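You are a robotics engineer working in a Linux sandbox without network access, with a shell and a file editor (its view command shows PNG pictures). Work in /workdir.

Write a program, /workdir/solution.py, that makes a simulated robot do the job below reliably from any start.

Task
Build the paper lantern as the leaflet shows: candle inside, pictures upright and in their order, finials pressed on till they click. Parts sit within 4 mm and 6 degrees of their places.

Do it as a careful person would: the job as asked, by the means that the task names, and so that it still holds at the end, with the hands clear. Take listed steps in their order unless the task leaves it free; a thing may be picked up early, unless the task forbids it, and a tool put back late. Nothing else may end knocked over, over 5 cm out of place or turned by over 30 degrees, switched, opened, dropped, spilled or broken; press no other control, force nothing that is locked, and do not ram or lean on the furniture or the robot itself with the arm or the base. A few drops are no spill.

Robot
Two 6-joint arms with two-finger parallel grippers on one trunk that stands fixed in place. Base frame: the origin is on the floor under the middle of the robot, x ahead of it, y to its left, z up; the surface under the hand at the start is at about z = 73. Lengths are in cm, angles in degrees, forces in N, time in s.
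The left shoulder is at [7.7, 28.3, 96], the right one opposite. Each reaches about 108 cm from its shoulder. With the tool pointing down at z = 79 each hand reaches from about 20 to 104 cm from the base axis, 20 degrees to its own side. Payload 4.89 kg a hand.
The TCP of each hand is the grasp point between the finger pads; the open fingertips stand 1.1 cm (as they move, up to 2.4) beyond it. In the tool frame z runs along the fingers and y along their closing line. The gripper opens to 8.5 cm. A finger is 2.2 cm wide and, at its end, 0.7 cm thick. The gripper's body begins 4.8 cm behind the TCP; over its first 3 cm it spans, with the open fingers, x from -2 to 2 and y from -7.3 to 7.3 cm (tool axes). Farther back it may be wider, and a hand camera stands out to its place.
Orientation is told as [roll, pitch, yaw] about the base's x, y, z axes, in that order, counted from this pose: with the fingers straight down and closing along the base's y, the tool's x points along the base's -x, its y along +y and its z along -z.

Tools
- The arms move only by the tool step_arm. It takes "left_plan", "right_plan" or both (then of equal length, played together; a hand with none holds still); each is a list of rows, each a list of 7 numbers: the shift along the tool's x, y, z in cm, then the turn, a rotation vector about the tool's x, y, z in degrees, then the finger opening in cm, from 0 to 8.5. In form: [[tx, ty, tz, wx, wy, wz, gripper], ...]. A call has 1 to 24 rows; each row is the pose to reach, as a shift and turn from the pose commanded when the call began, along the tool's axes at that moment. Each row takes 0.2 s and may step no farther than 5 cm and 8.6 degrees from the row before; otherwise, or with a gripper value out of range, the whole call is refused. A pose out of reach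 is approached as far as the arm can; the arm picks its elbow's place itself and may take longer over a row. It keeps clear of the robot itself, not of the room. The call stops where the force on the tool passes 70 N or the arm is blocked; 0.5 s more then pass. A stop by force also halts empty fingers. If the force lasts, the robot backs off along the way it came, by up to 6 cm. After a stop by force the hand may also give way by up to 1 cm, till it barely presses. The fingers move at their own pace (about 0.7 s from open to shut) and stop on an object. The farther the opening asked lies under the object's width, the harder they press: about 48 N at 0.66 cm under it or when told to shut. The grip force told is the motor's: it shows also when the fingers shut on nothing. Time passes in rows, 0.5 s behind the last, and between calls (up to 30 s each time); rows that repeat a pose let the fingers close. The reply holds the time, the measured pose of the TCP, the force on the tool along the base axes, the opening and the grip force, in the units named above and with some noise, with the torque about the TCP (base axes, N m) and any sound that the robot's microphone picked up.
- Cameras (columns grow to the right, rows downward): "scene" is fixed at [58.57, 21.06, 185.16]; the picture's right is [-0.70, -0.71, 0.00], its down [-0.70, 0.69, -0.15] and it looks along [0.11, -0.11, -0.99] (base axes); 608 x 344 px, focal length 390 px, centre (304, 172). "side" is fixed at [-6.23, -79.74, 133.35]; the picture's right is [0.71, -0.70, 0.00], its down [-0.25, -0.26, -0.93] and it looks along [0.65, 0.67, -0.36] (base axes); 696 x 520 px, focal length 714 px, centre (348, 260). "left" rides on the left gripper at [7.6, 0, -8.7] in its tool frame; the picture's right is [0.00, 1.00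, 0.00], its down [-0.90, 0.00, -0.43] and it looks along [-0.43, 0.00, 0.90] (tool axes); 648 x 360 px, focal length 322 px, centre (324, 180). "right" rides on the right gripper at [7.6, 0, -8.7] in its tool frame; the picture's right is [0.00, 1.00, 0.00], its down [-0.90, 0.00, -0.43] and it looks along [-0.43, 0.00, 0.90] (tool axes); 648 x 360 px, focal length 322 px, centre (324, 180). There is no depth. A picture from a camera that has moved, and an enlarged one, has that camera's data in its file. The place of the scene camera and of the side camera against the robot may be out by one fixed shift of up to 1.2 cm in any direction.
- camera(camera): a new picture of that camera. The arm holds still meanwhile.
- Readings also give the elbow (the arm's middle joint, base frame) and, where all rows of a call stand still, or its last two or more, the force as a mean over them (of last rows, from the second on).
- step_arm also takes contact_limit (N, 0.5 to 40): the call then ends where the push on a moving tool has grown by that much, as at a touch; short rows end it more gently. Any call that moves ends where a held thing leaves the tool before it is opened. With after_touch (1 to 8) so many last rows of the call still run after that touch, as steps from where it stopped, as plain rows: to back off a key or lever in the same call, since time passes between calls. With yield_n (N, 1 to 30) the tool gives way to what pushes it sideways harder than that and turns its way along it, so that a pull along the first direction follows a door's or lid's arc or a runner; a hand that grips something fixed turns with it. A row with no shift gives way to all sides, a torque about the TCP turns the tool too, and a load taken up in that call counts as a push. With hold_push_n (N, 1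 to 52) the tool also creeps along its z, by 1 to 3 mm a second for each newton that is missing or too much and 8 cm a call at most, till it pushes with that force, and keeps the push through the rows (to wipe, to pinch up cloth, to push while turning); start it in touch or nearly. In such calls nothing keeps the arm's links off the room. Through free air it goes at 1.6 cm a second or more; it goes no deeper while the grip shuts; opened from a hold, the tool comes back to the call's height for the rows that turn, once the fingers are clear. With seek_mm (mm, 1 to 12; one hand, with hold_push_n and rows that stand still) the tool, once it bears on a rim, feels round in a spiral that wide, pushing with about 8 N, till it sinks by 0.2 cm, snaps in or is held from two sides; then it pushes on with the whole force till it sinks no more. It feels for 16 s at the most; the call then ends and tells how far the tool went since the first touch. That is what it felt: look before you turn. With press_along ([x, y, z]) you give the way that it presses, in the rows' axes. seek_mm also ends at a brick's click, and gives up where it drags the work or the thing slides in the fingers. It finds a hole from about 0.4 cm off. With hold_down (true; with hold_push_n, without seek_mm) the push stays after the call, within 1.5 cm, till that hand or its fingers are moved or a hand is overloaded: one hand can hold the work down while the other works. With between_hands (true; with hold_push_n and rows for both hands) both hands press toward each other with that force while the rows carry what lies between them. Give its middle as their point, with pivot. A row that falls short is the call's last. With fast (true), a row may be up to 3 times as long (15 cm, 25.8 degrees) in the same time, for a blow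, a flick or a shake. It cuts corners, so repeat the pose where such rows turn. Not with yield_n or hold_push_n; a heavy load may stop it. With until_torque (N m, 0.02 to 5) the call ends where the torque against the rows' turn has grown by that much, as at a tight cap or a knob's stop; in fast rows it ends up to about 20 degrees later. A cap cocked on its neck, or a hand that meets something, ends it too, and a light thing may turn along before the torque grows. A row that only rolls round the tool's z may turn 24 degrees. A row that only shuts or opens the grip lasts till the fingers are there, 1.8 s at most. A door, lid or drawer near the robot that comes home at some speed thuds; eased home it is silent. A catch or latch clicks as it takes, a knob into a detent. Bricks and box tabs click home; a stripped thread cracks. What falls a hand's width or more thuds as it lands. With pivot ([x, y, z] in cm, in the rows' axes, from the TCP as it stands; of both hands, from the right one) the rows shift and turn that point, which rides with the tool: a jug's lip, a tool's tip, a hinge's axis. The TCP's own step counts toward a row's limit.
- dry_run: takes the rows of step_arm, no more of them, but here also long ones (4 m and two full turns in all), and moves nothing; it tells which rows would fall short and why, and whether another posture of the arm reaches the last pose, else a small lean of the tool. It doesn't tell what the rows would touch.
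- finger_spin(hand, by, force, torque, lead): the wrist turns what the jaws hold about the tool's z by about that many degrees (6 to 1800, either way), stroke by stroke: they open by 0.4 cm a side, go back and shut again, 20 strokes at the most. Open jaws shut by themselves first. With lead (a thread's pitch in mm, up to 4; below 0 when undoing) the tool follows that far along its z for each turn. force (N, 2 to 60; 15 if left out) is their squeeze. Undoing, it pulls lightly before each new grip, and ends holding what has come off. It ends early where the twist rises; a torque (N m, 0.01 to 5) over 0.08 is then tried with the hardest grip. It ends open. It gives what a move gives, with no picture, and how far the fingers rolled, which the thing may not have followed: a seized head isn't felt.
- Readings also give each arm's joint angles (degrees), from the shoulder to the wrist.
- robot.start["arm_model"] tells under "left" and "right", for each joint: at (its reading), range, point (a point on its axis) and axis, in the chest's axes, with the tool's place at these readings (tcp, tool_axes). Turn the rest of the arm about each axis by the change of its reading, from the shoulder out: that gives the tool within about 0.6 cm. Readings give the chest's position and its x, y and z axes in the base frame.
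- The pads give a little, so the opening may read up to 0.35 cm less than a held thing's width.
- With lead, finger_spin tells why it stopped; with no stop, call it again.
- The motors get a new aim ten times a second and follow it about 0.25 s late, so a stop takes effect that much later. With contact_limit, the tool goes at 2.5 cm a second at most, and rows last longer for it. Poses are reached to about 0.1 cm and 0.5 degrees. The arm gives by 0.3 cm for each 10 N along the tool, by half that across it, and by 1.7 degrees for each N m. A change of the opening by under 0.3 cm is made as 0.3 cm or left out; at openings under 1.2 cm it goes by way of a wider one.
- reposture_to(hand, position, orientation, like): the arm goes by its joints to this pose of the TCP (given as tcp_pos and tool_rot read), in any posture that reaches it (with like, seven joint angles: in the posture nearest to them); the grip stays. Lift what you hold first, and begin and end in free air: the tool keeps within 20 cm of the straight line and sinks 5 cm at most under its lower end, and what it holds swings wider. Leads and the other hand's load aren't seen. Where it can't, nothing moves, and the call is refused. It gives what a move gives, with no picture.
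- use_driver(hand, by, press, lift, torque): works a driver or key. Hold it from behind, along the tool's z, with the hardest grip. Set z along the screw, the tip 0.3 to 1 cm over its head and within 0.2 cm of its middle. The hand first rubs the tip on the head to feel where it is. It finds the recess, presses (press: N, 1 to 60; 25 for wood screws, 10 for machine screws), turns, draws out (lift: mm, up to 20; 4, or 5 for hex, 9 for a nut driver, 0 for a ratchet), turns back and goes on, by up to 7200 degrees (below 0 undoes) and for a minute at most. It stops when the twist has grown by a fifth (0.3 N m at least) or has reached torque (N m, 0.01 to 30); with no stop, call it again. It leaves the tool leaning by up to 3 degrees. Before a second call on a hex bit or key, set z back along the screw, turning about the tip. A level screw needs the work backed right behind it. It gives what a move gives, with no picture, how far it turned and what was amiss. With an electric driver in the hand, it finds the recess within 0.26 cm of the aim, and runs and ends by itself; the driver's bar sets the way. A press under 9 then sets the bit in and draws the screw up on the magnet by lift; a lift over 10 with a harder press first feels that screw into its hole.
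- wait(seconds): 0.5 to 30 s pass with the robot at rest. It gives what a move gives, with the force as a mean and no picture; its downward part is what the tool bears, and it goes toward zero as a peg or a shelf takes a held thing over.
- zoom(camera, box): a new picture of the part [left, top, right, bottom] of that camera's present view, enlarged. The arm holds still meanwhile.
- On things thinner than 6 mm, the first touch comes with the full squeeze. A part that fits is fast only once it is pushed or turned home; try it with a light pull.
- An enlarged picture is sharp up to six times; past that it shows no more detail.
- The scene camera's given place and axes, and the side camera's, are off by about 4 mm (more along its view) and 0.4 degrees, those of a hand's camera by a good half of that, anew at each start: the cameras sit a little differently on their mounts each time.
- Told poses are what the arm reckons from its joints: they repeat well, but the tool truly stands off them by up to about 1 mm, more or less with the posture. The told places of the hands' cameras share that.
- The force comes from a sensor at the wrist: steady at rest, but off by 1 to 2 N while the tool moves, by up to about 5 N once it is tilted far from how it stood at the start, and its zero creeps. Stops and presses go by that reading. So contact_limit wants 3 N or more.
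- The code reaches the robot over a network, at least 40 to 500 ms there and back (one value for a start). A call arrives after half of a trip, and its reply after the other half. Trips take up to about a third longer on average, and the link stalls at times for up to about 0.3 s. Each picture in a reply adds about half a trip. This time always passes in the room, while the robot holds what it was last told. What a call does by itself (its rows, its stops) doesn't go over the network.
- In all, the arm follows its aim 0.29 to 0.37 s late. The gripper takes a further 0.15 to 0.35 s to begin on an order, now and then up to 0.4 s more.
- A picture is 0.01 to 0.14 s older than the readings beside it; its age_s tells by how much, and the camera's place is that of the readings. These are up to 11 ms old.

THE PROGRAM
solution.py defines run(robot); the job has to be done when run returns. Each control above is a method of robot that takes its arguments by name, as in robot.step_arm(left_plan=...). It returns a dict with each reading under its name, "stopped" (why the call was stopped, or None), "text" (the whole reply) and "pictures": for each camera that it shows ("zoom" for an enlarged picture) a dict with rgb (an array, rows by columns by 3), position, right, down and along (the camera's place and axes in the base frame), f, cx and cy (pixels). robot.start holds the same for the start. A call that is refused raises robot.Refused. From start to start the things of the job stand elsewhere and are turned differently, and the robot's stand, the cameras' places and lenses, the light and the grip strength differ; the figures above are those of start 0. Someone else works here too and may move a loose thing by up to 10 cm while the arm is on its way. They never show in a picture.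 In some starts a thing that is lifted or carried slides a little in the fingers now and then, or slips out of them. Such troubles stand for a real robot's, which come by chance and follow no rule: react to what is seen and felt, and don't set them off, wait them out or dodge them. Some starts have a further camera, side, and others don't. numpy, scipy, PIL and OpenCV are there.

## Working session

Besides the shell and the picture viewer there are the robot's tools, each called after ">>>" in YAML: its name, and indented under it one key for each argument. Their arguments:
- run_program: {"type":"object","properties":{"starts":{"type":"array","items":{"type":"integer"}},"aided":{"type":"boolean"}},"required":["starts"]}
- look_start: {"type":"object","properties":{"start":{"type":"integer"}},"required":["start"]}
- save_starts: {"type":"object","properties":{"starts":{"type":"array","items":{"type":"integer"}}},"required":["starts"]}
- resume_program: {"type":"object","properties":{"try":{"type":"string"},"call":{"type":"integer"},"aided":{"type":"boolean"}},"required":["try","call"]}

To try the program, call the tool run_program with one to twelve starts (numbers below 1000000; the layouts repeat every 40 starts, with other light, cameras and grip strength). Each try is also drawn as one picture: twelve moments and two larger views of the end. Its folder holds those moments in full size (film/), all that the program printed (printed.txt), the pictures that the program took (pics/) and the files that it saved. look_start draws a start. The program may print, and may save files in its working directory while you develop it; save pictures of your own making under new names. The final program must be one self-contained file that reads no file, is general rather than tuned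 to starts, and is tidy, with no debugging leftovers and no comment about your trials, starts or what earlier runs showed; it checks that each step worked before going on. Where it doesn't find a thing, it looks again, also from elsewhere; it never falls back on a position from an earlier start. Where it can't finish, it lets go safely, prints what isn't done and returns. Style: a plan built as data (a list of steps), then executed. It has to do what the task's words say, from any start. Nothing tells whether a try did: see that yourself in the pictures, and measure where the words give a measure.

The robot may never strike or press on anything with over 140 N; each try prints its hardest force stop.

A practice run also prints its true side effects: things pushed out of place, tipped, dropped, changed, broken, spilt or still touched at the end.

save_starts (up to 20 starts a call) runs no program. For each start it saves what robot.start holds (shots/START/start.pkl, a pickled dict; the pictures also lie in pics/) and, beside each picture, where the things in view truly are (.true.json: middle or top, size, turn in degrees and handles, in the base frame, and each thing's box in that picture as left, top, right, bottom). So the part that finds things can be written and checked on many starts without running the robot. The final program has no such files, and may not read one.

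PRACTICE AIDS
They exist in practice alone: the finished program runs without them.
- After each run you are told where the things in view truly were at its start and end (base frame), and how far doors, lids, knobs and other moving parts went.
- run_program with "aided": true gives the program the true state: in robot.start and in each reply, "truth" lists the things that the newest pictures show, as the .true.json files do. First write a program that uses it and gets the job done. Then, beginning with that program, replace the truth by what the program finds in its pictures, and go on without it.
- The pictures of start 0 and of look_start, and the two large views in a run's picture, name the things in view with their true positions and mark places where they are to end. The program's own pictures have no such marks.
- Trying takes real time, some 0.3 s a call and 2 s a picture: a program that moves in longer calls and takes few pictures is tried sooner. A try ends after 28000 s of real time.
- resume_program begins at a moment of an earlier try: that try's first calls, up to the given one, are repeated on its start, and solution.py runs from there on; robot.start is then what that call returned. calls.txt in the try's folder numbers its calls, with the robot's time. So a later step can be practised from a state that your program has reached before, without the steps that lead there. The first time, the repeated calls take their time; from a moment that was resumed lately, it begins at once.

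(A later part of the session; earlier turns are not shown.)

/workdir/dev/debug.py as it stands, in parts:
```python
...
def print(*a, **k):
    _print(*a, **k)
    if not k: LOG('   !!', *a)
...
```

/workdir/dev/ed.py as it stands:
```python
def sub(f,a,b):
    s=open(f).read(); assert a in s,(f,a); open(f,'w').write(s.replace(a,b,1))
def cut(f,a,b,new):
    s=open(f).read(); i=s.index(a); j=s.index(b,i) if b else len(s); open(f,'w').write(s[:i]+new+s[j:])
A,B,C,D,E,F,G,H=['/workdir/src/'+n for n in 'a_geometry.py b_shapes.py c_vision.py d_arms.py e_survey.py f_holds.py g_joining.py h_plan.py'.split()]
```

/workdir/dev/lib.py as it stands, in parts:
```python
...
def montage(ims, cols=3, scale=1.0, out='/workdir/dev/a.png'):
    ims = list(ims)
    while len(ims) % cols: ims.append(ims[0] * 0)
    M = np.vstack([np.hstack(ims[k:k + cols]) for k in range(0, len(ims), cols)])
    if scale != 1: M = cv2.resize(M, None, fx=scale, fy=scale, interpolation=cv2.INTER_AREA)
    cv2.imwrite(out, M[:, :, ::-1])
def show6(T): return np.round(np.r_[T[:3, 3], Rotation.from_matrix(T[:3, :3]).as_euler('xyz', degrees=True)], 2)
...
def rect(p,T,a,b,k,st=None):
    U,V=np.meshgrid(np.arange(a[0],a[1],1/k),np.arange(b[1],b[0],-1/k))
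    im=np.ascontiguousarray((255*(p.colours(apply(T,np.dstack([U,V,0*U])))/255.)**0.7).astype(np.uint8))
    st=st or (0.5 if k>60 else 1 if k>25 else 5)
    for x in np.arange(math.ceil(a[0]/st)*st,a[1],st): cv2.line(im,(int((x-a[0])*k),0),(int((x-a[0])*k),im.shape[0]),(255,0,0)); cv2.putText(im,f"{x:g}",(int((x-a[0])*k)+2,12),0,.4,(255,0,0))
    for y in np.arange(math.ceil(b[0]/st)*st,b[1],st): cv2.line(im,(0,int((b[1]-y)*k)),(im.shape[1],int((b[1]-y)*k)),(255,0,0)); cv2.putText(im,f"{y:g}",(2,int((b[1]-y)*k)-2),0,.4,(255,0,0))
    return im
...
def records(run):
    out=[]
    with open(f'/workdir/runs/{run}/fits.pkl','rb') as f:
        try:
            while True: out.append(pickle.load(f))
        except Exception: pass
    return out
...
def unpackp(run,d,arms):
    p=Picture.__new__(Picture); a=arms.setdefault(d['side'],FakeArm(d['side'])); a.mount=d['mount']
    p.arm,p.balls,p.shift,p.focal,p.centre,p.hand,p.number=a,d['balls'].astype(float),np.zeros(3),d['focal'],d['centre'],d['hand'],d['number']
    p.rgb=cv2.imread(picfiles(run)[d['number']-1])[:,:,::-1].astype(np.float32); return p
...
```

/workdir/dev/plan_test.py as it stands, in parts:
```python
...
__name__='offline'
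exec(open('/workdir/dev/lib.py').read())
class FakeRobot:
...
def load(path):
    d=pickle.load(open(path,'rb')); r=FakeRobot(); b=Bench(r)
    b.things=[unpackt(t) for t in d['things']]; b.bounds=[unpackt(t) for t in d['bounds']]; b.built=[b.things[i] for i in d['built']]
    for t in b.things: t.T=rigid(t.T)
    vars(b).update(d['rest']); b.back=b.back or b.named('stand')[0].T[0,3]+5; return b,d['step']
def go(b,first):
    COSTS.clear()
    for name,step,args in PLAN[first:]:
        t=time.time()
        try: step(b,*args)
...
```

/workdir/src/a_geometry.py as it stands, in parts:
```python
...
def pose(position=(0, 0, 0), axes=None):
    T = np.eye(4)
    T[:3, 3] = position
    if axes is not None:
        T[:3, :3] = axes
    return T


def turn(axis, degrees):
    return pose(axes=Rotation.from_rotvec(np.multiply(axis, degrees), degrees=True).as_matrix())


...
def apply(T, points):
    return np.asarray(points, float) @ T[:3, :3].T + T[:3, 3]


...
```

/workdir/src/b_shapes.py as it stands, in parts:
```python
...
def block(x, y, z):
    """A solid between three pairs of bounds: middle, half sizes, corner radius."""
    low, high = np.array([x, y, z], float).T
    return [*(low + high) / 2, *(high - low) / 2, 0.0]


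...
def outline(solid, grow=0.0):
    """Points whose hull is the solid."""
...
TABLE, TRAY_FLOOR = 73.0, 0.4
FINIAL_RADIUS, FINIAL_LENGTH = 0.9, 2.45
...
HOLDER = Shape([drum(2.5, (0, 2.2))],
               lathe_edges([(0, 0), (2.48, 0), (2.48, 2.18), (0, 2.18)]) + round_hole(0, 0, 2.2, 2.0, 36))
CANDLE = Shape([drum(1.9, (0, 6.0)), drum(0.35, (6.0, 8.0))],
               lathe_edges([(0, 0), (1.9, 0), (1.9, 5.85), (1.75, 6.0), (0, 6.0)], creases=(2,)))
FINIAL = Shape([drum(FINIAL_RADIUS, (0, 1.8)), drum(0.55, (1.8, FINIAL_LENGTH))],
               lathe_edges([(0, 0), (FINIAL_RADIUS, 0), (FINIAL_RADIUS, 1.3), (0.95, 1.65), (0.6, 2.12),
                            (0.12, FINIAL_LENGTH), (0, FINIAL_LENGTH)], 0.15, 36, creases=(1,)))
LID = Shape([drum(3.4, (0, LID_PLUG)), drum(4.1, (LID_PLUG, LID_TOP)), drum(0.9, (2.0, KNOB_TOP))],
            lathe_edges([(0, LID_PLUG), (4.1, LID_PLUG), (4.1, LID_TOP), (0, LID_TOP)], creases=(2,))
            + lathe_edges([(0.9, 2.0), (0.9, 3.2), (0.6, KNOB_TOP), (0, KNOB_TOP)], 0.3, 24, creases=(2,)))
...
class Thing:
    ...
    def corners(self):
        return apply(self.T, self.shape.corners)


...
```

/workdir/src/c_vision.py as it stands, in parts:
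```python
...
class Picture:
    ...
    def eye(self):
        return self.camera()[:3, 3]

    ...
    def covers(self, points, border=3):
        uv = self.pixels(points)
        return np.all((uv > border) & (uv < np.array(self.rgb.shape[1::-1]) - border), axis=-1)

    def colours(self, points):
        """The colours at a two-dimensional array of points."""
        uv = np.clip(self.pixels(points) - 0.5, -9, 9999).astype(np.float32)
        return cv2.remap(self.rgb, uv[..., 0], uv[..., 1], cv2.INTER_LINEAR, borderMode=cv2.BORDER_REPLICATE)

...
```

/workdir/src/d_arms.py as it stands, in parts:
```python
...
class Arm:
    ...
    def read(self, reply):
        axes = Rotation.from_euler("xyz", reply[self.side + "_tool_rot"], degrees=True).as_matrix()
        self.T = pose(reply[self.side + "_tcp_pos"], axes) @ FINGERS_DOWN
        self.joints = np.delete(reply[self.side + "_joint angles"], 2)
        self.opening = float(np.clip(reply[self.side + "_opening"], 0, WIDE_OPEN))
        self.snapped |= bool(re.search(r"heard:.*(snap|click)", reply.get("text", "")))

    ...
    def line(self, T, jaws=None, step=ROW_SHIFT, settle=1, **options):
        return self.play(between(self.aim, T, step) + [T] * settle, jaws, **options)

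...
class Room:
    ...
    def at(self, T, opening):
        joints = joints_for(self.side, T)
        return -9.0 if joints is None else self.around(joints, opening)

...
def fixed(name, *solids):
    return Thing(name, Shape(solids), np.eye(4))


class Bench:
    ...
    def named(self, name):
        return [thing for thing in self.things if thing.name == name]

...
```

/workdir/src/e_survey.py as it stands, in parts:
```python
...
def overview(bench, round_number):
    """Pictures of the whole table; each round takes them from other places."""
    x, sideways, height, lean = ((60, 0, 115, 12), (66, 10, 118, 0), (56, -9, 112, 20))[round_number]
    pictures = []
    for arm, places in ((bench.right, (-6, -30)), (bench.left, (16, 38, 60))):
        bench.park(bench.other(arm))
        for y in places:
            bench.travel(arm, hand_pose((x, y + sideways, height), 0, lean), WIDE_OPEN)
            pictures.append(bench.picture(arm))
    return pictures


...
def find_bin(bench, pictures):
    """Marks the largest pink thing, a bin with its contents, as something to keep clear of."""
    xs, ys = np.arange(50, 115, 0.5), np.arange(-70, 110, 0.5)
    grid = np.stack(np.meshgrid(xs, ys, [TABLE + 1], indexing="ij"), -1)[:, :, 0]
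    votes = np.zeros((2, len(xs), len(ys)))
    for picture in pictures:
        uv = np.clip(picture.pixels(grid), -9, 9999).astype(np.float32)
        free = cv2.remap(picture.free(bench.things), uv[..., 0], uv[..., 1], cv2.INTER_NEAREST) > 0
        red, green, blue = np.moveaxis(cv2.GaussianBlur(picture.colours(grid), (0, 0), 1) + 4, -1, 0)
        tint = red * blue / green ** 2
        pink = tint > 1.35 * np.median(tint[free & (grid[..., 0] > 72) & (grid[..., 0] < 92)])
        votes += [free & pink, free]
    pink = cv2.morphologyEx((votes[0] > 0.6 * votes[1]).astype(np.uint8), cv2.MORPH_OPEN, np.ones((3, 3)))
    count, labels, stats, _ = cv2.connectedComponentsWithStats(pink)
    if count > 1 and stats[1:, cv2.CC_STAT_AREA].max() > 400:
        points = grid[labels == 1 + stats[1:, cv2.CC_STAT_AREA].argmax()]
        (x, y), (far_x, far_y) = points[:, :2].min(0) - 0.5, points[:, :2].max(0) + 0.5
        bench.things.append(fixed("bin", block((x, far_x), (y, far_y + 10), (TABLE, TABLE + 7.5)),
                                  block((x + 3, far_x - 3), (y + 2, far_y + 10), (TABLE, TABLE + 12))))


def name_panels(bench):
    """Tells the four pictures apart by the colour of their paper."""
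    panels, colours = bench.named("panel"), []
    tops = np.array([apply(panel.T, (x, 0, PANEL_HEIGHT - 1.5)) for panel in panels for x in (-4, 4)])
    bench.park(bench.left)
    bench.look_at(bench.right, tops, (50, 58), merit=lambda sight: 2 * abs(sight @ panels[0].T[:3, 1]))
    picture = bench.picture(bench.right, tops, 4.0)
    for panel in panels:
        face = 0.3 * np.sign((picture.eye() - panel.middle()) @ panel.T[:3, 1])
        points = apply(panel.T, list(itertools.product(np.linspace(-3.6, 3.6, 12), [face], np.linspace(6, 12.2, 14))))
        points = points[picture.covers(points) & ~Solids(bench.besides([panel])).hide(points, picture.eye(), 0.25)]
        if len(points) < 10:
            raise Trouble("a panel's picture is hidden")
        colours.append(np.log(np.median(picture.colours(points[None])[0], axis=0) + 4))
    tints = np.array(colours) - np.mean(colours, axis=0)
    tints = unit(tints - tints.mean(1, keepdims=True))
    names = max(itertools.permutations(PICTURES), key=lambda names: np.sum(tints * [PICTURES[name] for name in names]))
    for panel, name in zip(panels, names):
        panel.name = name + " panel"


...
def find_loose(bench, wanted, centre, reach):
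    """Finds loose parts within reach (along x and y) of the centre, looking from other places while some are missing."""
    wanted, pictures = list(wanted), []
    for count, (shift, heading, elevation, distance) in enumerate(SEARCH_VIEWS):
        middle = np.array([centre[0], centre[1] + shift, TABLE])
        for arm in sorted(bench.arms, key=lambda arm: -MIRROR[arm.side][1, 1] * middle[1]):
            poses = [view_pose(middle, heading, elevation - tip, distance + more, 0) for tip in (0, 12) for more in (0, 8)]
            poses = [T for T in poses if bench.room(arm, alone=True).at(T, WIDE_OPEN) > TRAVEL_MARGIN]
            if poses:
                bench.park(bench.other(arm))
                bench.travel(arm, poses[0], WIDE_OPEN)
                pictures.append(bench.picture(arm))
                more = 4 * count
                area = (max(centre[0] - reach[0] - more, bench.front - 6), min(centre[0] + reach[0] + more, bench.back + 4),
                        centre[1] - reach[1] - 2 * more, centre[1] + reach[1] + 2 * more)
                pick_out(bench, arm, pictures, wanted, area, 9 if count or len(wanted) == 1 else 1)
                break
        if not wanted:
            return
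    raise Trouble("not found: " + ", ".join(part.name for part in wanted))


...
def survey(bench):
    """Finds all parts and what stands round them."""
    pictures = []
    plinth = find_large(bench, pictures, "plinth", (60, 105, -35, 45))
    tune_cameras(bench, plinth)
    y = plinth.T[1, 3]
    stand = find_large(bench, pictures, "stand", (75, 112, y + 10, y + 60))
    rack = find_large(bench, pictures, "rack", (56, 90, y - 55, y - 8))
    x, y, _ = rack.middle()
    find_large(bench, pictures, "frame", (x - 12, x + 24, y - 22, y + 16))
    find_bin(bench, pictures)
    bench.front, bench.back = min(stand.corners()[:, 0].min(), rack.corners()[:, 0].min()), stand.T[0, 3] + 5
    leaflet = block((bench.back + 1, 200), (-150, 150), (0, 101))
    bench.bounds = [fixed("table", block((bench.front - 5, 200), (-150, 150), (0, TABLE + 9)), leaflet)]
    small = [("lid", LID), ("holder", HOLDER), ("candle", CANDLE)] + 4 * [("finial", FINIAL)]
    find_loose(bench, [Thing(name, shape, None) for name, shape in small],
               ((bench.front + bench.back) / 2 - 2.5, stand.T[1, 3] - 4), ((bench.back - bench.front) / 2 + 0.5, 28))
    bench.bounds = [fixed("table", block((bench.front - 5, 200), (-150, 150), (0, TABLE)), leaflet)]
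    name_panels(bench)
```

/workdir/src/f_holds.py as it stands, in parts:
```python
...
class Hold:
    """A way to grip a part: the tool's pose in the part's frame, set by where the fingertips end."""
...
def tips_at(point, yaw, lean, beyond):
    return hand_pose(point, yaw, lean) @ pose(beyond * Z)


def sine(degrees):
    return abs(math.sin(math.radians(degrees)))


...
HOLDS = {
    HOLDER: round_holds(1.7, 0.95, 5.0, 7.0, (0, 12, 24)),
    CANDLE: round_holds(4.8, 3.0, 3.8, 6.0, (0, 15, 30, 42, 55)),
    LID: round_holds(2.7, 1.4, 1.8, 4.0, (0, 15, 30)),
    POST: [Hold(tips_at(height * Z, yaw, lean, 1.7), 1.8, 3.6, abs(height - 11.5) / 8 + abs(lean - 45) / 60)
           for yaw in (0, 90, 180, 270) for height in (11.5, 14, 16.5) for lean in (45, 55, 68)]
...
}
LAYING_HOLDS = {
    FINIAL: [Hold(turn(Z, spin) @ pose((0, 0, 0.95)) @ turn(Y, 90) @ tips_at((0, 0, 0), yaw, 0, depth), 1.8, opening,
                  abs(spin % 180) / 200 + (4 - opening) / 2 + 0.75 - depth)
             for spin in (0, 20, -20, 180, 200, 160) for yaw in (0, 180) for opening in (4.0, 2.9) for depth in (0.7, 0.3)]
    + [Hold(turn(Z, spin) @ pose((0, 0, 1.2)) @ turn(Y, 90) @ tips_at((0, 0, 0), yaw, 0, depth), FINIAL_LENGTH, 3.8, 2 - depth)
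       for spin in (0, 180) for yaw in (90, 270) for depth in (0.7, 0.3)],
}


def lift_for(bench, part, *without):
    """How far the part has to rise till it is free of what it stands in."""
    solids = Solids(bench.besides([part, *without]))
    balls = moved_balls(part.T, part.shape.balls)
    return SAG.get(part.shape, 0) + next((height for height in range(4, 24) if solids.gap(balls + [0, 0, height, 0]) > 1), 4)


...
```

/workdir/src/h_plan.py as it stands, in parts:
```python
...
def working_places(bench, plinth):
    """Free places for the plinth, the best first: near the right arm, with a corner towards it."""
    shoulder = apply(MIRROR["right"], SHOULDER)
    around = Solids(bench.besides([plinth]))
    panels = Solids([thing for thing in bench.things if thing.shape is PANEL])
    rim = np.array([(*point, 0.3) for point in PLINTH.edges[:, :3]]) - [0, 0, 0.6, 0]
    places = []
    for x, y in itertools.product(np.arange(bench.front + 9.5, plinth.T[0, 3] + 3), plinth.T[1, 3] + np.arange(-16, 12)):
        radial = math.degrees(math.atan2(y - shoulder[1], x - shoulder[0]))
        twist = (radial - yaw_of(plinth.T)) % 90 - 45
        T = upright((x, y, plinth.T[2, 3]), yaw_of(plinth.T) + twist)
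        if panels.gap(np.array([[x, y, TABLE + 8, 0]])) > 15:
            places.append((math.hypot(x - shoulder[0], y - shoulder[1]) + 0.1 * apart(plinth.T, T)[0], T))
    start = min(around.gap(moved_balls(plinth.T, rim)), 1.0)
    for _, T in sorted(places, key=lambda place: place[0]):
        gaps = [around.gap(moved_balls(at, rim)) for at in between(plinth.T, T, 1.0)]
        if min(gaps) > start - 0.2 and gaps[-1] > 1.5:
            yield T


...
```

View /workdir/dev/a.png

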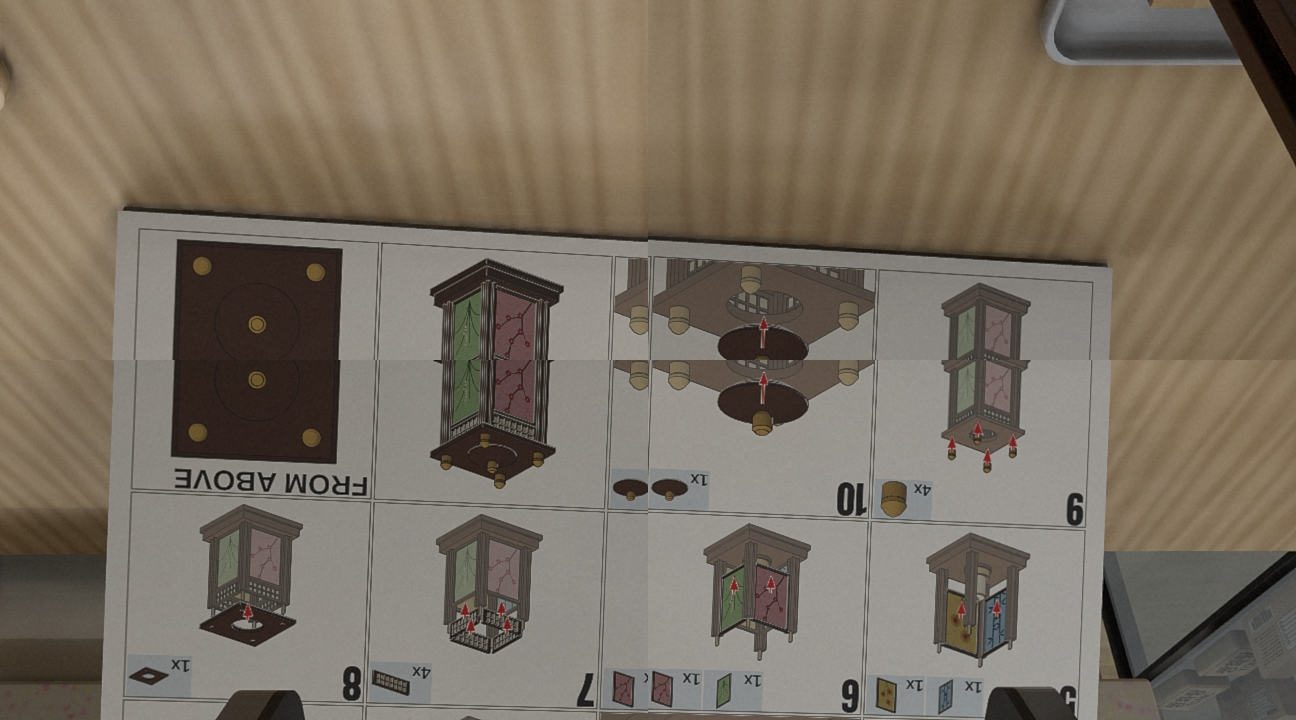

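```bash
cd /workdir && cat > dev/map.py <<'EOF'
"""top-down mosaic from the overview pictures with the modelled things"""
exec(open('/workdir/dev/lib.py').read())
ims=[]
for run in sys.argv[1:]:
    recs=records(run); r=[x for x in recs if x.get('likely')=='stand'][0]; arms={}
    pics=[unpackp(run,d,arms) for d in r['pics']]
    k=5; xs=np.arange(115,50,-1/k); ys=np.arange(85,-60,-1/k)
    G=np.stack(np.meshgrid(xs,ys,[TABLE],indexing='ij'),-1)[:,:,0]
    acc=np.zeros(G.shape); w=np.zeros(G.shape[:2])
    for p in pics:
        wt=p.covers(G)*np.exp(-np.abs(G[...,1]-p.eye()[1])/3)
        acc+=p.colours(G)*wt[...,None]; w+=wt
    im=np.ascontiguousarray((255*(acc/(w[...,None]+1e-30)/255)**0.7).astype(np.uint8))
    d=pickle.load(open(f'/workdir/runs/{run}/state1.pkl','rb'))
    px=lambda P:np.c_[(85-P[:,1])*k,(115-P[:,0])*k].astype(np.int32)
    for t in map(unpackt,d['things']):
        for s in t.shape.solids: cv2.polylines(im,[cv2.convexHull(px(apply(t.T,outline(s))))],True,(0,255,0))
    for x in range(50,115,10): cv2.line(im,(0,(115-x)*k),(12,(115-x)*k),(255,0,0)); cv2.putText(im,str(x),(14,(115-x)*k),0,.4,(255,0,0))
    for y in range(-60,85,10): cv2.putText(im,str(y),((85-y)*k-6,12),0,.4,(255,0,0))
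    cv2.putText(im,run+str(d['rest']),(60,im.shape[0]-8),0,.4,(255,255,0))
    ims.append(im)
montage(ims,2)
EOF
python dev/map.py 014_start31 014_start4 014_start0 014_start6
```

```text
(no output)
```

View /workdir/dev/a.png

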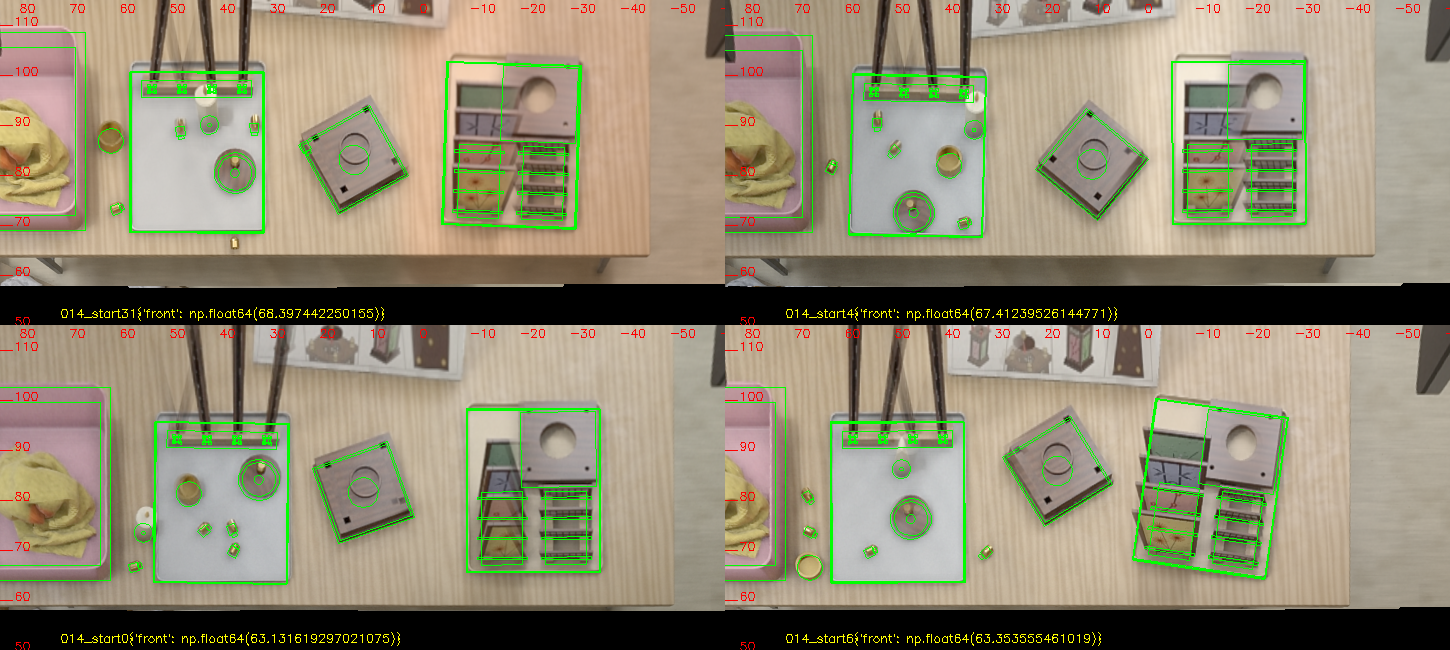

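```bash
cd /workdir && cat > dev/t9.py <<'EOF'
exec(open('/workdir/dev/lib.py').read())
def table_edge(pictures, y, front):
    xs, ys = np.arange(front - 10, front + 1, 0.2), np.arange(y - 15, y + 15, 0.5)
    grid = np.stack(np.meshgrid(xs, ys, [TABLE], indexing="ij"), -1)[:, :, 0]
    steps = []
    for picture in pictures:
        slope = np.linalg.norm(gaussian_filter1d(np.log(picture.colours(grid) + 20), 1.0, axis=0, order=1), axis=2)
        steps.append(slope[:, picture.covers(grid).all(0)])
    step = np.median(np.hstack(steps), axis=1)
    return xs[step.argmax()], step.max()/np.median(step), np.hstack(steps).shape, np.round(step*100).astype(int)
for run in ['014_start%d'%k for k in (0,4,6,17,23,31)]:
    recs=records(run); r=[x for x in recs if x.get('likely')=='stand'][0]; arms={}
    pics=[unpackp(run,d,arms) for d in r['pics']]
    d=pickle.load(open(f'/workdir/runs/{run}/state1.pkl','rb'))
    print(run,d['rest'],table_edge(pics,d['things'][0][2][1,3],d['rest']['front']))
EOF
python dev/t9.py
cat > dev/t10.py <<'EOF'
import sys
sys.argv=sys.argv[:1]
exec(open('/workdir/dev/plan_test.py').read())
b,_=load('/workdir/runs/014_start4/state1.pkl')
for t in b.things: print(t.name, show6(t.T), t.shape.solids if t.name=='bin' else '')
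for f in b.named('finial'):
    for arm in b.arms:
        room=b.room(arm,[f]+b.named('post')+b.named('holder')+b.named('candle'),alone=True)
        print(show6(f.T),arm.side,[round(room.at(f.T@h.T,h.opening),2) for h in HOLDS[FINIAL]+LAYING_HOLDS[FINIAL]])
EOF
python dev/t10.py | sed 's/np.float64//g; s/[()]//g'
```

```text
014_start0 {'front': np.float64(63.131619297021075)} (np.float64(53.131619297021075), np.float32(nan), (55, 0), array([-9223372036854775808, -9223372036854775808, -9223372036854775808, -9223372036854775808, -9223372036854775808, -9223372036854775808, -9223372036854775808, -9223372036854775808,
       -9223372036854775808, -9223372036854775808, -9223372036854775808, -9223372036854775808, -9223372036854775808, -9223372036854775808, -9223372036854775808, -9223372036854775808,
       -9223372036854775808, -9223372036854775808, -9223372036854775808, -9223372036854775808, -9223372036854775808, -9223372036854775808, -9223372036854775808, -9223372036854775808,
       -9223372036854775808, -9223372036854775808, -9223372036854775808, -9223372036854775808, -9223372036854775808, -9223372036854775808, -9223372036854775808, -9223372036854775808,
       -9223372036854775808, -9223372036854775808, -9223372036854775808, -9223372036854775808, -9223372036854775808, -9223372036854775808, -9223372036854775808, -9223372036854775808,
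       -9223372036854775808, -9223372036854775808, -9223372036854775808, -9223372036854775808, -9223372036854775808, -9223372036854775808, -9223372036854775808, -9223372036854775808,
       -9223372036854775808, -9223372036854775808, -9223372036854775808, -9223372036854775808, -9223372036854775808, -9223372036854775808, -9223372036854775808]))
014_start4 {'front': np.float64(67.41239526144771)} (np.float64(57.41239526144771), np.float32(nan), (55, 0), array([-9223372036854775808, -9223372036854775808, -9223372036854775808, -9223372036854775808, -9223372036854775808, -9223372036854775808, -9223372036854775808, -9223372036854775808,
       -9223372036854775808, -9223372036854775808, -9223372036854775808, -9223372036854775808, -9223372036854775808, -9223372036854775808, -9223372036854775808, -9223372036854775808,
       -9223372036854775808, -9223372036854775808, -9223372036854775808, -9223372036854775808, -9223372036854775808, -9223372036854775808, -9223372036854775808, -9223372036854775808,
       -9223372036854775808, -9223372036854775808, -9223372036854775808, -9223372036854775808, -9223372036854775808, -9223372036854775808, -9223372036854775808, -9223372036854775808,
       -9223372036854775808, -9223372036854775808, -9223372036854775808, -9223372036854775808, -9223372036854775808, -9223372036854775808, -9223372036854775808, -9223372036854775808,
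       -9223372036854775808, -9223372036854775808, -9223372036854775808, -9223372036854775808, -9223372036854775808, -9223372036854775808, -9223372036854775808, -9223372036854775808,
       -9223372036854775808, -9223372036854775808, -9223372036854775808, -9223372036854775808, -9223372036854775808, -9223372036854775808, -9223372036854775808]))
014_start6 {'front': np.float64(63.353555461019)} (np.float64(53.353555461019), np.float32(nan), (55, 0), array([-9223372036854775808, -9223372036854775808, -9223372036854775808, -9223372036854775808, -9223372036854775808, -9223372036854775808, -9223372036854775808, -9223372036854775808,
       -9223372036854775808, -9223372036854775808, -9223372036854775808, -9223372036854775808, -9223372036854775808, -9223372036854775808, -9223372036854775808, -9223372036854775808,
       -9223372036854775808, -9223372036854775808, -9223372036854775808, -9223372036854775808, -9223372036854775808, -9223372036854775808, -9223372036854775808, -9223372036854775808,
       -9223372036854775808, -9223372036854775808, -9223372036854775808, -9223372036854775808, -9223372036854775808, -9223372036854775808, -9223372036854775808, -9223372036854775808,
       -9223372036854775808, -9223372036854775808, -9223372036854775808, -9223372036854775808, -9223372036854775808, -9223372036854775808, -9223372036854775808, -9223372036854775808,
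       -9223372036854775808, -9223372036854775808, -9223372036854775808, -9223372036854775808, -9223372036854775808, -9223372036854775808, -9223372036854775808, -9223372036854775808,
       -9223372036854775808, -9223372036854775808, -9223372036854775808, -9223372036854775808, -9223372036854775808, -9223372036854775808, -9223372036854775808]))
014_start17 {'front': np.float64(61.29359277892258)} (np.float64(51.29359277892258), np.float32(nan), (55, 0), array([-9223372036854775808, -9223372036854775808, -9223372036854775808, -9223372036854775808, -9223372036854775808, -9223372036854775808, -9223372036854775808, -9223372036854775808,
       -9223372036854775808, -9223372036854775808, -9223372036854775808, -9223372036854775808, -9223372036854775808, -9223372036854775808, -9223372036854775808, -9223372036854775808,
       -9223372036854775808, -9223372036854775808, -9223372036854775808, -9223372036854775808, -9223372036854775808, -9223372036854775808, -9223372036854775808, -9223372036854775808,
       -9223372036854775808, -9223372036854775808, -9223372036854775808, -9223372036854775808, -9223372036854775808, -9223372036854775808, -9223372036854775808, -9223372036854775808,
       -9223372036854775808, -9223372036854775808, -9223372036854775808, -9223372036854775808, -9223372036854775808, -9223372036854775808, -9223372036854775808, -9223372036854775808,
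       -9223372036854775808, -9223372036854775808, -9223372036854775808, -9223372036854775808, -9223372036854775808, -9223372036854775808, -9223372036854775808, -9223372036854775808,
       -9223372036854775808, -9223372036854775808, -9223372036854775808, -9223372036854775808, -9223372036854775808, -9223372036854775808, -9223372036854775808]))
014_start23 {'front': np.float64(63.18353727452078)} (np.float64(53.18353727452078), np.float32(nan), (55, 0), array([-9223372036854775808, -9223372036854775808, -9223372036854775808, -9223372036854775808, -9223372036854775808, -9223372036854775808, -9223372036854775808, -9223372036854775808,
       -9223372036854775808, -9223372036854775808, -9223372036854775808, -9223372036854775808, -9223372036854775808, -9223372036854775808, -9223372036854775808, -9223372036854775808,
       -9223372036854775808, -9223372036854775808, -9223372036854775808, -9223372036854775808, -9223372036854775808, -9223372036854775808, -9223372036854775808, -9223372036854775808,
       -9223372036854775808, -9223372036854775808, -9223372036854775808, -9223372036854775808, -9223372036854775808, -9223372036854775808, -9223372036854775808, -9223372036854775808,
       -9223372036854775808, -9223372036854775808, -9223372036854775808, -9223372036854775808, -9223372036854775808, -9223372036854775808, -9223372036854775808, -9223372036854775808,
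       -9223372036854775808, -9223372036854775808, -9223372036854775808, -9223372036854775808, -9223372036854775808, -9223372036854775808, -9223372036854775808, -9223372036854775808,
       -9223372036854775808, -9223372036854775808, -9223372036854775808, -9223372036854775808, -9223372036854775808, -9223372036854775808, -9223372036854775808]))
014_start31 {'front': np.float64(68.397442250155)} (np.float64(64.19744225015508), np.float32(36.705406), (55, 234), array([ 1,  1,  1,  1,  1,  2,  2,  2,  2,  2,  2,  2,  2,  2,  1,  1,  1,  1,  1,  1,  1,  1,  1,  1,  2,  4,  8, 15, 34, 40, 24,  7,  1,  0,  0,  0,  0,  0,  0,  0,  0,  0,  0,  0,  0,  0,  0,  0,
        0,  0,  0,  0,  0,  0,  0]))
plinth [ 82.09  11.6   72.99   0.     0.   -39.7 ] 
stand [96.42 46.24 72.89  0.    0.   -1.23] 
post [96.23 37.24 73.39  0.    0.   -1.23] 
post [96.36 43.24 73.39  0.    0.   -1.23] 
post [96.49 49.24 73.39  0.    0.   -1.23] 
post [96.62 55.24 73.39  0.    0.   -1.23] 
rack [ 72.85 -11.56  72.87   0.     0.     0.18] 
chrysanthemum panel [ 72.85 -11.56  73.27   0.     0.    90.18] 
strip [ 72.89 -24.36  73.27   0.     0.    90.18] 
plum panel [ 76.85 -11.55  73.27   0.     0.    90.18] 
strip [ 76.89 -24.35  73.27   0.     0.    90.18] 
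bamboo panel [ 80.85 -11.54  73.27   0.     0.    90.18] 
strip [ 80.89 -24.34  73.27   0.     0.    90.18] 
orchid panel [ 84.85 -11.53  73.27   0.     0.    90.18] 
strip [ 84.89 -24.33  73.27   0.     0.    90.18] 
frame [ 94.62 -23.09  74.33   0.     0.    -0.51] 
bin [0. 0. 0. 0. 0. 0.] [[88.25 88.25 76.75 19.75 20.75  3.75  0.  ]
 [88.25 89.25 79.   16.75 19.75  6.    0.  ]]
lid [72.4  47.24 73.39  0.    0.   -0.  ] 
holder [81.85 40.15 73.39  0.    0.    3.26] 
candle [89.01 35.19 73.41  0.    0.    1.66] 
finial [ 91.25  54.63  74.28 176.91  90.     0.  ] 
finial [  85.4    50.5    74.28 -136.87   90.      0.  ] 
finial [80.39 64.06 73.88 23.67 90.    0.  ] 
finial [69.94 38.18 74.29 74.42 90.    0.  ] 
[ 91.25  54.63  74.28 176.91  90.     0.  ] left [-9.0, -9.0, -9.0, 0.47, 0.5, 0.5, -9.0, -9.0, -9.0, 0.36, 0.4, 0.42, 0.47, 0.5, 0.5, -9.0, -9.0, -9.0, 0.36, 0.4, 0.42, -9.0, -9.0, -9.0, -9.0, -9.0, -9.0, -9.0, -9.0, -9.0, -9.0, -9.0, -9.0, -9.0, -9.0, -9.0, -9.0, -9.0, -9.0, -9.0, -9.0, -9.0, -9.0, -9.0, -9.0, -9.0, -9.0, -9.0, 0.43, 0.83, 0.32, 0.72, 0.43, 0.83, 0.32, 0.72, -0.37, 0.01, -0.28, 0.09, -0.37, 0.01, -0.28, 0.09, -0.37, 0.01, -0.28, 0.09, -0.37, -9.0, -0.28, -9.0, -9.0, -9.0, -9.0, -9.0, 0.38, 0.78, 0.38, 0.78]
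[ 91.25  54.63  74.28 176.91  90.     0.  ] right [-9.0, -9.0, -9.0, -9.0, -9.0, -9.0, -9.0, -9.0, -9.0, -9.0, -9.0, -9.0, -9.0, -9.0, -9.0, -9.0, -9.0, -9.0, -9.0, -9.0, -9.0, -9.0, -9.0, -9.0, -9.0, -9.0, -9.0, -9.0, -9.0, -9.0, -9.0, -9.0, -9.0, -9.0, -9.0, -9.0, -9.0, -9.0, -9.0, -9.0, -9.0, -9.0, -9.0, -9.0, -9.0, -9.0, -9.0, -9.0, -9.0, -9.0, -9.0, -9.0, -9.0, -9.0, -9.0, -9.0, -9.0, -9.0, -9.0, -9.0, -9.0, -9.0, -9.0, -9.0, -9.0, -9.0, -9.0, -9.0, -9.0, -9.0, -9.0, -9.0, -9.0, -9.0, -9.0, -9.0, -9.0, -9.0, -9.0, -9.0]
[  85.4    50.5    74.28 -136.87   90.      0.  ] left [-9.0, -9.0, -9.0, 0.47, 0.5, 0.5, -9.0, -9.0, -9.0, 0.36, 0.4, 0.42, 0.47, 0.5, 0.5, -9.0, -9.0, -9.0, 0.36, 0.4, 0.42, -9.0, -9.0, -9.0, -9.0, -9.0, -9.0, -9.0, -9.0, -9.0, -9.0, -9.0, -9.0, -9.0, -9.0, -9.0, -9.0, -9.0, -9.0, -9.0, -9.0, -9.0, -9.0, -9.0, -9.0, -9.0, -9.0, -9.0, 0.43, 0.83, 0.32, 0.72, 0.43, 0.83, 0.32, 0.72, -0.37, 0.01, -0.28, 0.09, -0.37, 0.01, -0.28, 0.09, -0.37, 0.01, -0.28, 0.09, -0.37, 0.01, -0.28, 0.09, -9.0, -9.0, -9.0, -9.0, 0.38, 0.78, 0.38, 0.78]
[  85.4    50.5    74.28 -136.87   90.      0.  ] right [-9.0, -9.0, -9.0, -9.0, -9.0, -9.0, -9.0, -9.0, -9.0, -9.0, -9.0, -9.0, -9.0, -9.0, -9.0, -9.0, -9.0, -9.0, -9.0, -9.0, -9.0, -9.0, -9.0, -9.0, -9.0, -9.0, -9.0, -9.0, -9.0, -9.0, -9.0, -9.0, -9.0, -9.0, -9.0, -9.0, -9.0, -9.0, -9.0, -9.0, -9.0, -9.0, -9.0, -9.0, -9.0, -9.0, -9.0, -9.0, -9.0, -9.0, -9.0, -9.0, -9.0, -9.0, -9.0, -9.0, -9.0, -9.0, -9.0, -9.0, -9.0, -9.0, -9.0, -9.0, -9.0, -9.0, -9.0, -9.0, -9.0, -9.0, -9.0, -9.0, -9.0, -9.0, -9.0, -9.0, -9.0, -9.0, -9.0, -9.0]
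[80.39 64.06 73.88 23.67 90.    0.  ] left [-9.0, -9.0, -9.0, -0.75, -0.58, -9.0, -9.0, -9.0, -9.0, -0.72, -0.43, -9.0, -0.75, -0.58, -9.0, -9.0, -9.0, -9.0, -0.72, -0.43, -9.0, -9.0, -9.0, -9.0, -9.0, -9.0, -9.0, -9.0, -9.0, -9.0, -9.0, -9.0, -9.0, -9.0, -9.0, -9.0, -9.0, -9.0, -9.0, -9.0, -9.0, -9.0, -9.0, -9.0, -9.0, -9.0, -9.0, -9.0, -1.73, -1.73, -1.38, -1.38, -1.73, -1.73, -1.38, -1.38, -0.47, -0.1, -0.39, -0.01, -0.47, -0.1, -0.39, -0.01, -3.76, -3.88, -3.68, -3.8, -3.76, -3.88, -3.68, -3.8, -9.0, -9.0, -9.0, -9.0, -2.35, -1.95, -0.24, -0.18]
[80.39 64.06 73.88 23.67 90.    0.  ] right [-9.0, -9.0, -9.0, -9.0, -9.0, -9.0, -9.0, -9.0, -9.0, -9.0, -9.0, -9.0, -9.0, -9.0, -9.0, -9.0, -9.0, -9.0, -9.0, -9.0, -9.0, -9.0, -9.0, -9.0, -9.0, -9.0, -9.0, -9.0, -9.0, -9.0, -9.0, -9.0, -9.0, -9.0, -9.0, -9.0, -9.0, -9.0, -9.0, -9.0, -9.0, -9.0, -9.0, -9.0, -9.0, -9.0, -9.0, -9.0, -9.0, -9.0, -9.0, -9.0, -9.0, -9.0, -9.0, -9.0, -9.0, -9.0, -9.0, -9.0, -9.0, -9.0, -9.0, -9.0, -9.0, -9.0, -9.0, -9.0, -9.0, -9.0, -9.0, -9.0, -9.0, -9.0, -9.0, -9.0, -9.0, -9.0, -9.0, -9.0]
[69.94 38.18 74.29 74.42 90.    0.  ] left [-9.0, -9.0, -9.0, 0.21, 0.22, 0.19, -9.0, -9.0, -9.0, 0.36, 0.4, 0.42, 0.21, 0.22, 0.19, -9.0, -9.0, -9.0, 0.36, 0.4, 0.42, -9.0, -9.0, -9.0, -9.0, -9.0, -9.0, -9.0, -9.0, -9.0, -9.0, -9.0, -9.0, -9.0, -9.0, -9.0, -9.0, -9.0, -9.0, -9.0, -9.0, -9.0, -9.0, -9.0, -9.0, -9.0, -9.0, -9.0, -0.17, 0.23, 0.14, 0.33, -0.17, 0.23, 0.14, 0.33, -0.39, -0.33, -0.28, 0.08, -0.39, -0.33, -0.28, 0.08, -0.36, 0.01, -0.28, 0.09, -0.36, 0.01, -0.28, 0.09, -9.0, -9.0, -9.0, -9.0, -9.0, -9.0, 0.38, 0.78]
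[69.94 38.18 74.29 74.42 90.    0.  ] right [-9.0, -9.0, -9.0, -9.0, -9.0, -9.0, -9.0, -9.0, -9.0, -9.0, -9.0, -9.0, -9.0, -9.0, -9.0, -9.0, -9.0, -9.0, -9.0, -9.0, -9.0, -9.0, -9.0, -9.0, -9.0, -9.0, -9.0, -9.0, -9.0, -9.0, -9.0, -9.0, -9.0, -9.0, -9.0, -9.0, -9.0, -9.0, -9.0, -9.0, -9.0, -9.0, -9.0, -9.0, -9.0, -9.0, -9.0, -9.0, -9.0, -9.0, -9.0, -9.0, -9.0, -9.0, -9.0, -9.0, -9.0, -9.0, -9.0, -9.0, -9.0, -9.0, -9.0, -9.0, -9.0, -9.0, -9.0, -9.0, -9.0, -9.0, -9.0, -9.0, -9.0, -9.0, -9.0, -9.0, -9.0, -9.0, -9.0, -9.0]
numpy/_core/fromnumeric.py:3860: RuntimeWarning: Mean of empty slice.
  return _methods._mean(a, axis=axis, dtype=dtype,
numpy/_core/_methods.py:136: RuntimeWarning: invalid value encountered in divide
  ret = um.true_divide(
/workdir/dev/t9.py:10: RuntimeWarning: invalid value encountered in cast
  return xs[step.argmax()], step.max()/np.median(step), np.hstack(steps).shape, np.round(step*100).astype(int)
```

```bash
cd /workdir && cat > dev/t11.py <<'EOF'
exec(open('/workdir/dev/lib.py').read())
run='014_start4'
recs=records(run); arms={}
allp={}
for r in recs:
    for d in r['pics']: allp[d['number']]=d
r=[x for x in recs if x.get('likely')=='stand'][0]
pics=[unpackp(run,d,arms) for d in r['pics']][3:]
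r=[x for x in recs if x.get('likely')=='lid'][0]
pics+=[unpackp(run,d,arms) for d in r['pics']]
ims=[]
for p in pics:
    print(p.number,np.round(p.eye(),1))
    ims.append(rect(p,pose((0,0,80))@turn(Z,-90),(-90,-55),(62,112),12,5))
montage(ims,len(ims))
EOF
python dev/t11.py
```

```text
4 [ 50.2  38.3 122.5]
5 [ 50.3  60.3 122.5]
14 [ 70.1  42.5 116.1]
```

View /workdir/dev/a.png

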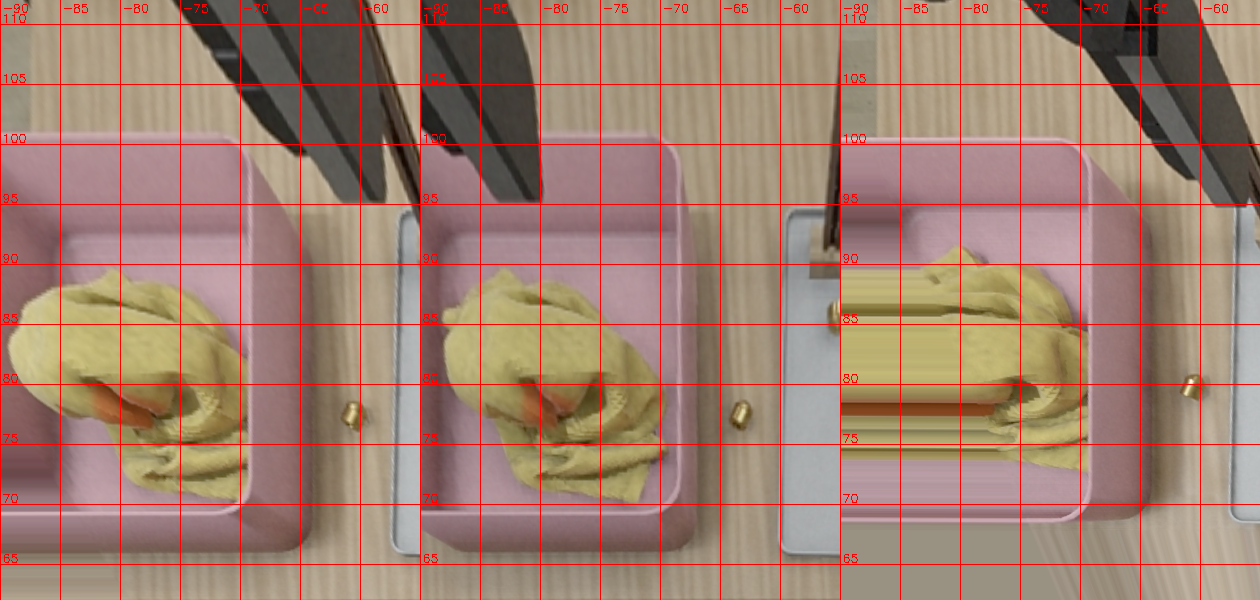

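```bash
cd /workdir && python - <<'EOF'
exec(open('dev/ed.py').read())
sub(E,"((60, 0, 115, 12),","((58, 0, 115, 12),")
sub(E,"block((x, far_x), (y, far_y + 10), (TABLE, TABLE + 7.5))","block((x, far_x), (y, far_y + 10), (TABLE, TABLE + 8.8))")
sub(E,'''def name_panels(bench):''','''def table_edge(pictures, y, nearest):
    """The x of the table's front edge about y; nearest is the x of the nearest thing that stands on it."""
    xs, ys = np.arange(nearest + 1, nearest - 10, -0.2), np.arange(y - 15, y + 15, 0.5)
    grid = np.stack(np.meshgrid(xs, ys, [TABLE], indexing="ij"), -1)[:, :, 0]
    slopes = [np.ma.masked_where(~picture.covers(grid), np.linalg.norm(
        gaussian_filter1d(np.log(picture.colours(grid) + 20), 1.0, axis=0, order=1), axis=2)) for picture in pictures]
    steps = np.ma.median(np.ma.hstack(slopes), axis=1).filled(0)
    return xs[np.argmax(steps > 0.7 * steps.max())] if steps.max() > 0.06 else nearest - 1


def name_panels(bench):''')
cut(E,"    bench.front, bench.back = min(","    name_panels(bench)",'''    bench.front = table_edge(pictures, plinth.T[1, 3], min(stand.corners()[:, 0].min(), rack.corners()[:, 0].min()))
    bench.back = stand.T[0, 3] + 5
    leaflet = block((bench.back + 1, 200), (-150, 150), (0, 101))
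    bench.bounds = [fixed("table", block((bench.front - 1, 200), (-150, 150), (0, TABLE + 9)), leaflet)]
    small = [("lid", LID), ("holder", HOLDER), ("candle", CANDLE)] + 4 * [("finial", FINIAL)]
    find_loose(bench, [Thing(name, shape, None) for name, shape in small],
               ((bench.front + bench.back) / 2 - 0.5, stand.T[1, 3] - 4), ((bench.back - bench.front) / 2 - 1, 28))
    bench.bounds = [fixed("table", block((bench.front - 1, 200), (-150, 150), (0, TABLE)), leaflet)]
''')
sub(E,"bench.front - 6)","bench.front - 1)")
cut(F,"LAYING_HOLDS = {","def lift_for",'''LAYING_HOLDS = {
    FINIAL: [Hold(pose((0, 0, 1.1)) @ turn(Y, -90) @ tips_at((0, 0, 0), yaw, lean, depth), FINIAL_LENGTH if yaw % 180 else 1.8,
                  4.0, 2 * sine(2 * yaw) + sine(yaw) + abs(lean) / 30 - depth)
             for yaw in range(0, 360, 15) if not 0 < sine(yaw) < 0.3 for lean, depth in ((0, 0.7), (0, 0.3), (-15, 0.45), (15, 0.45))],
}


''')
sub(H,"np.arange(bench.front + 9.5, plinth.T[0, 3] + 3)","np.arange(bench.front + 10, plinth.T[0, 3] + 3)")
s=open('dev/plan_test.py').read()
s=s.replace("vars(b).update(d['rest']); b.back=b.back or b.named('stand')[0].T[0,3]+5;","""vars(b).update(d['rest'])
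    if not b.back:
        b.back=b.named('stand')[0].T[0,3]+5; b.front=59.2 if b.back<100 else 64.2
        for t in b.named('bin'): t.shape.solids[0,2]+=0.65; t.shape.solids[0,5]+=0.65
   """)
open('dev/plan_test.py','w').write(s)
EOF
cat > dev/t9.py <<'EOF'
exec(open('/workdir/dev/lib.py').read())
for run in ['014_start%d'%k for k in (0,4,6,17,23,31)]:
    recs=records(run); r=[x for x in recs if x.get('likely')=='stand'][0]; arms={}
    pics=[unpackp(run,d,arms) for d in r['pics']]
    d=pickle.load(open(f'/workdir/runs/{run}/state1.pkl','rb'))
    print(run,d['rest'],table_edge(pics,d['things'][0][2][1,3],d['rest']['front']))
EOF
python dev/t9.py; (python dev/plan_test.py runs/014_start{31,0,17}/state1.pkl & python dev/plan_test.py runs/014_start{4,6,23}/state1.pkl; wait) 2>&1 | cut -c1-400
```

```text
014_start0 {'front': np.float64(63.131619297021075)} 59.33161929702101
014_start4 {'front': np.float64(67.41239526144771)} 64.21239526144765
014_start6 {'front': np.float64(63.353555461019)} 59.153555461018925
014_start17 {'front': np.float64(61.29359277892258)} 59.093592778922535
014_start23 {'front': np.float64(63.18353727452078)} 59.1835372745207
014_start31 {'front': np.float64(68.397442250155)} 64.19744225015492
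014_start31 [ 81.2    9.2  -10.75] l0.3 l0.2 l0.1 l0.1 l0.3 l0.2 l1.7 TROUBLE chrysanthemum panel: there is no way to bring the chrysanthemum panel to its seat 267s cpu 17s
014_start4 [74.2   8.6  -8.43] l0.1 l0.2 l0.2 l0.2 l0.3 l0.3 l2.0 DETOUR(3,0s) l1.4 r0.6 r0.6 r0.9 r0.9 r0.5 r0.6 r0.3 l1.3 l1.3 l1.4 LAY(5s) l1.0 l0.2 768s cpu 36s
014_start0 [69.2   5.35 -8.16] l0.1 l0.2 l0.2 l0.2 l0.3 l0.3 r0.8 r0.8 r0.5 r0.4 r0.6 r0.6 r0.5 r0.6 r0.3 l1.2 l1.3 l1.3 l1.3 l0.2 743s cpu 31s
014_start6 [69.2  16.5  -2.21] l0.2 l0.2 l0.2 l0.2 l0.4 l0.3 l1.3 l1.3 r0.8 r0.6 r1.1 r1.1 r0.6 r0.5 r0.2 l1.1 l1.1 l1.2 l1.2 l0.2 751s cpu 35s
014_start17 [69.2   5.35 -8.16] l0.1 l0.2 l0.2 l0.1 l0.3 l0.3 r0.9 r0.8 r0.5 r0.5 r0.6 r0.6 r0.5 r0.6 r0.3 l1.3 l1.2 l1.2 l2.1 l0.2 739s cpu 30s
014_start23 [ 69.2   -5.78 -15.18] l0.1 l0.2 l0.1 l0.1 l0.2 l0.2 r0.5 r0.6 r0.5 r0.5 r0.5 r0.6 r0.5 r0.6 r0.3 l1.3 l1.3 l1.3 l1.4 l0.2 752s cpu 31s
```

```bash
cd /workdir && cat > dev/t10.py <<'EOF'
import sys
sys.argv=sys.argv[:1]
exec(open('/workdir/dev/plan_test.py').read())
b,_=load('/workdir/runs/014_start31/state1.pkl')
for t in b.things:
    if t.name in('plinth','finial','rack','lid'): print(t.name, show6(t.T))
p=b.named('plinth')[0]
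for T in itertools.islice(working_places(b,p),8): print(show6(T))
EOF
python dev/t10.py; grep -n "move plinth" -A8 runs/014_start31/log.txt | cut -c1-200 | head -14
```

```text
plinth [83.   14.2  73.12  0.    0.   29.35]
rack [ 72.64 -10.57  72.92   0.     0.    -1.8 ]
lid [80.34 38.   73.4   0.    0.    1.08]
finial [ 89.67  48.95  74.27 173.55  90.     0.  ]
finial [ 90.27  34.14  74.28 179.14  90.     0.  ]
finial [72.8  62.65 73.88 70.04 90.    0.  ]
finial [ 86.37  24.43  73.9  150.53  90.     0.  ]
[ 81.2    9.2   73.12   0.     0.   -10.75]
[ 82.2    9.2   73.12   0.     0.   -11.1 ]
[ 83.2    9.2   73.12   0.     0.   -11.45]
[ 82.2   11.2   73.12   0.     0.   -10.08]
[81.2  13.2  73.12  0.    0.   -8.72]
[ 83.2   10.2   73.12   0.     0.   -10.93]
[82.2  12.2  73.12  0.    0.   -9.58]
[ 84.2    9.2   73.12   0.     0.   -11.79]
70:   move plinth (np.float64(0.99), 'left', array([  0.  ,   0.  ,   4.99,   0.  ,   0.  , -45.  ]), 0) 0.1s
71-   #45 r n=12 g=8.5  -> [49.96, -48.0, 112.98] [-0.1, 0.0, 0.1] o=8.53 F=[0.0, -0.2, 0.3]  
72-   #46 l n=15 g=8.5  -> [83.0, 14.2, 84.66] [0.1, 0.0, -15.7] o=8.53 F=[0.0, 0.9, -0.1]  
73-   fit37 [23] plinth 0.92 [-0.05 -0.07 -0.04  0.    0.    0.01]
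74-   #48 l n=3 g=8.2  -> [82.95, 14.14, 84.55] [0.0, 0.0, -15.7] o=8.24 F=[0.1, 0.8, -0.1]  
75-   #49 l n=3 g=8.2  -> [82.92, 14.15, 80.6] [0.0, 0.0, -15.7] o=8.24 F=[0.3, 0.1, 0.4]  
76-   #50 l n=8 g=8.2 {'contact_limit': 7} -> [82.94, 14.15, 78.08] [0.0, 0.0, -15.7] o=8.24 F=[-0.1, 0.4, 0.2]  
77-   #51 l n=2 g=0.0  -> [82.93, 14.15, 78.1] [0.0, 0.0, -15.7] o=5.8 F=[-0.6, -0.1, -0.2]  
78-   #52 l n=11 g=0.0  -> [81.94, 9.24, 77.99] [0.0, 0.1, -56.0] o=5.8 F=[0.3, 0.5, -1.0]  
```

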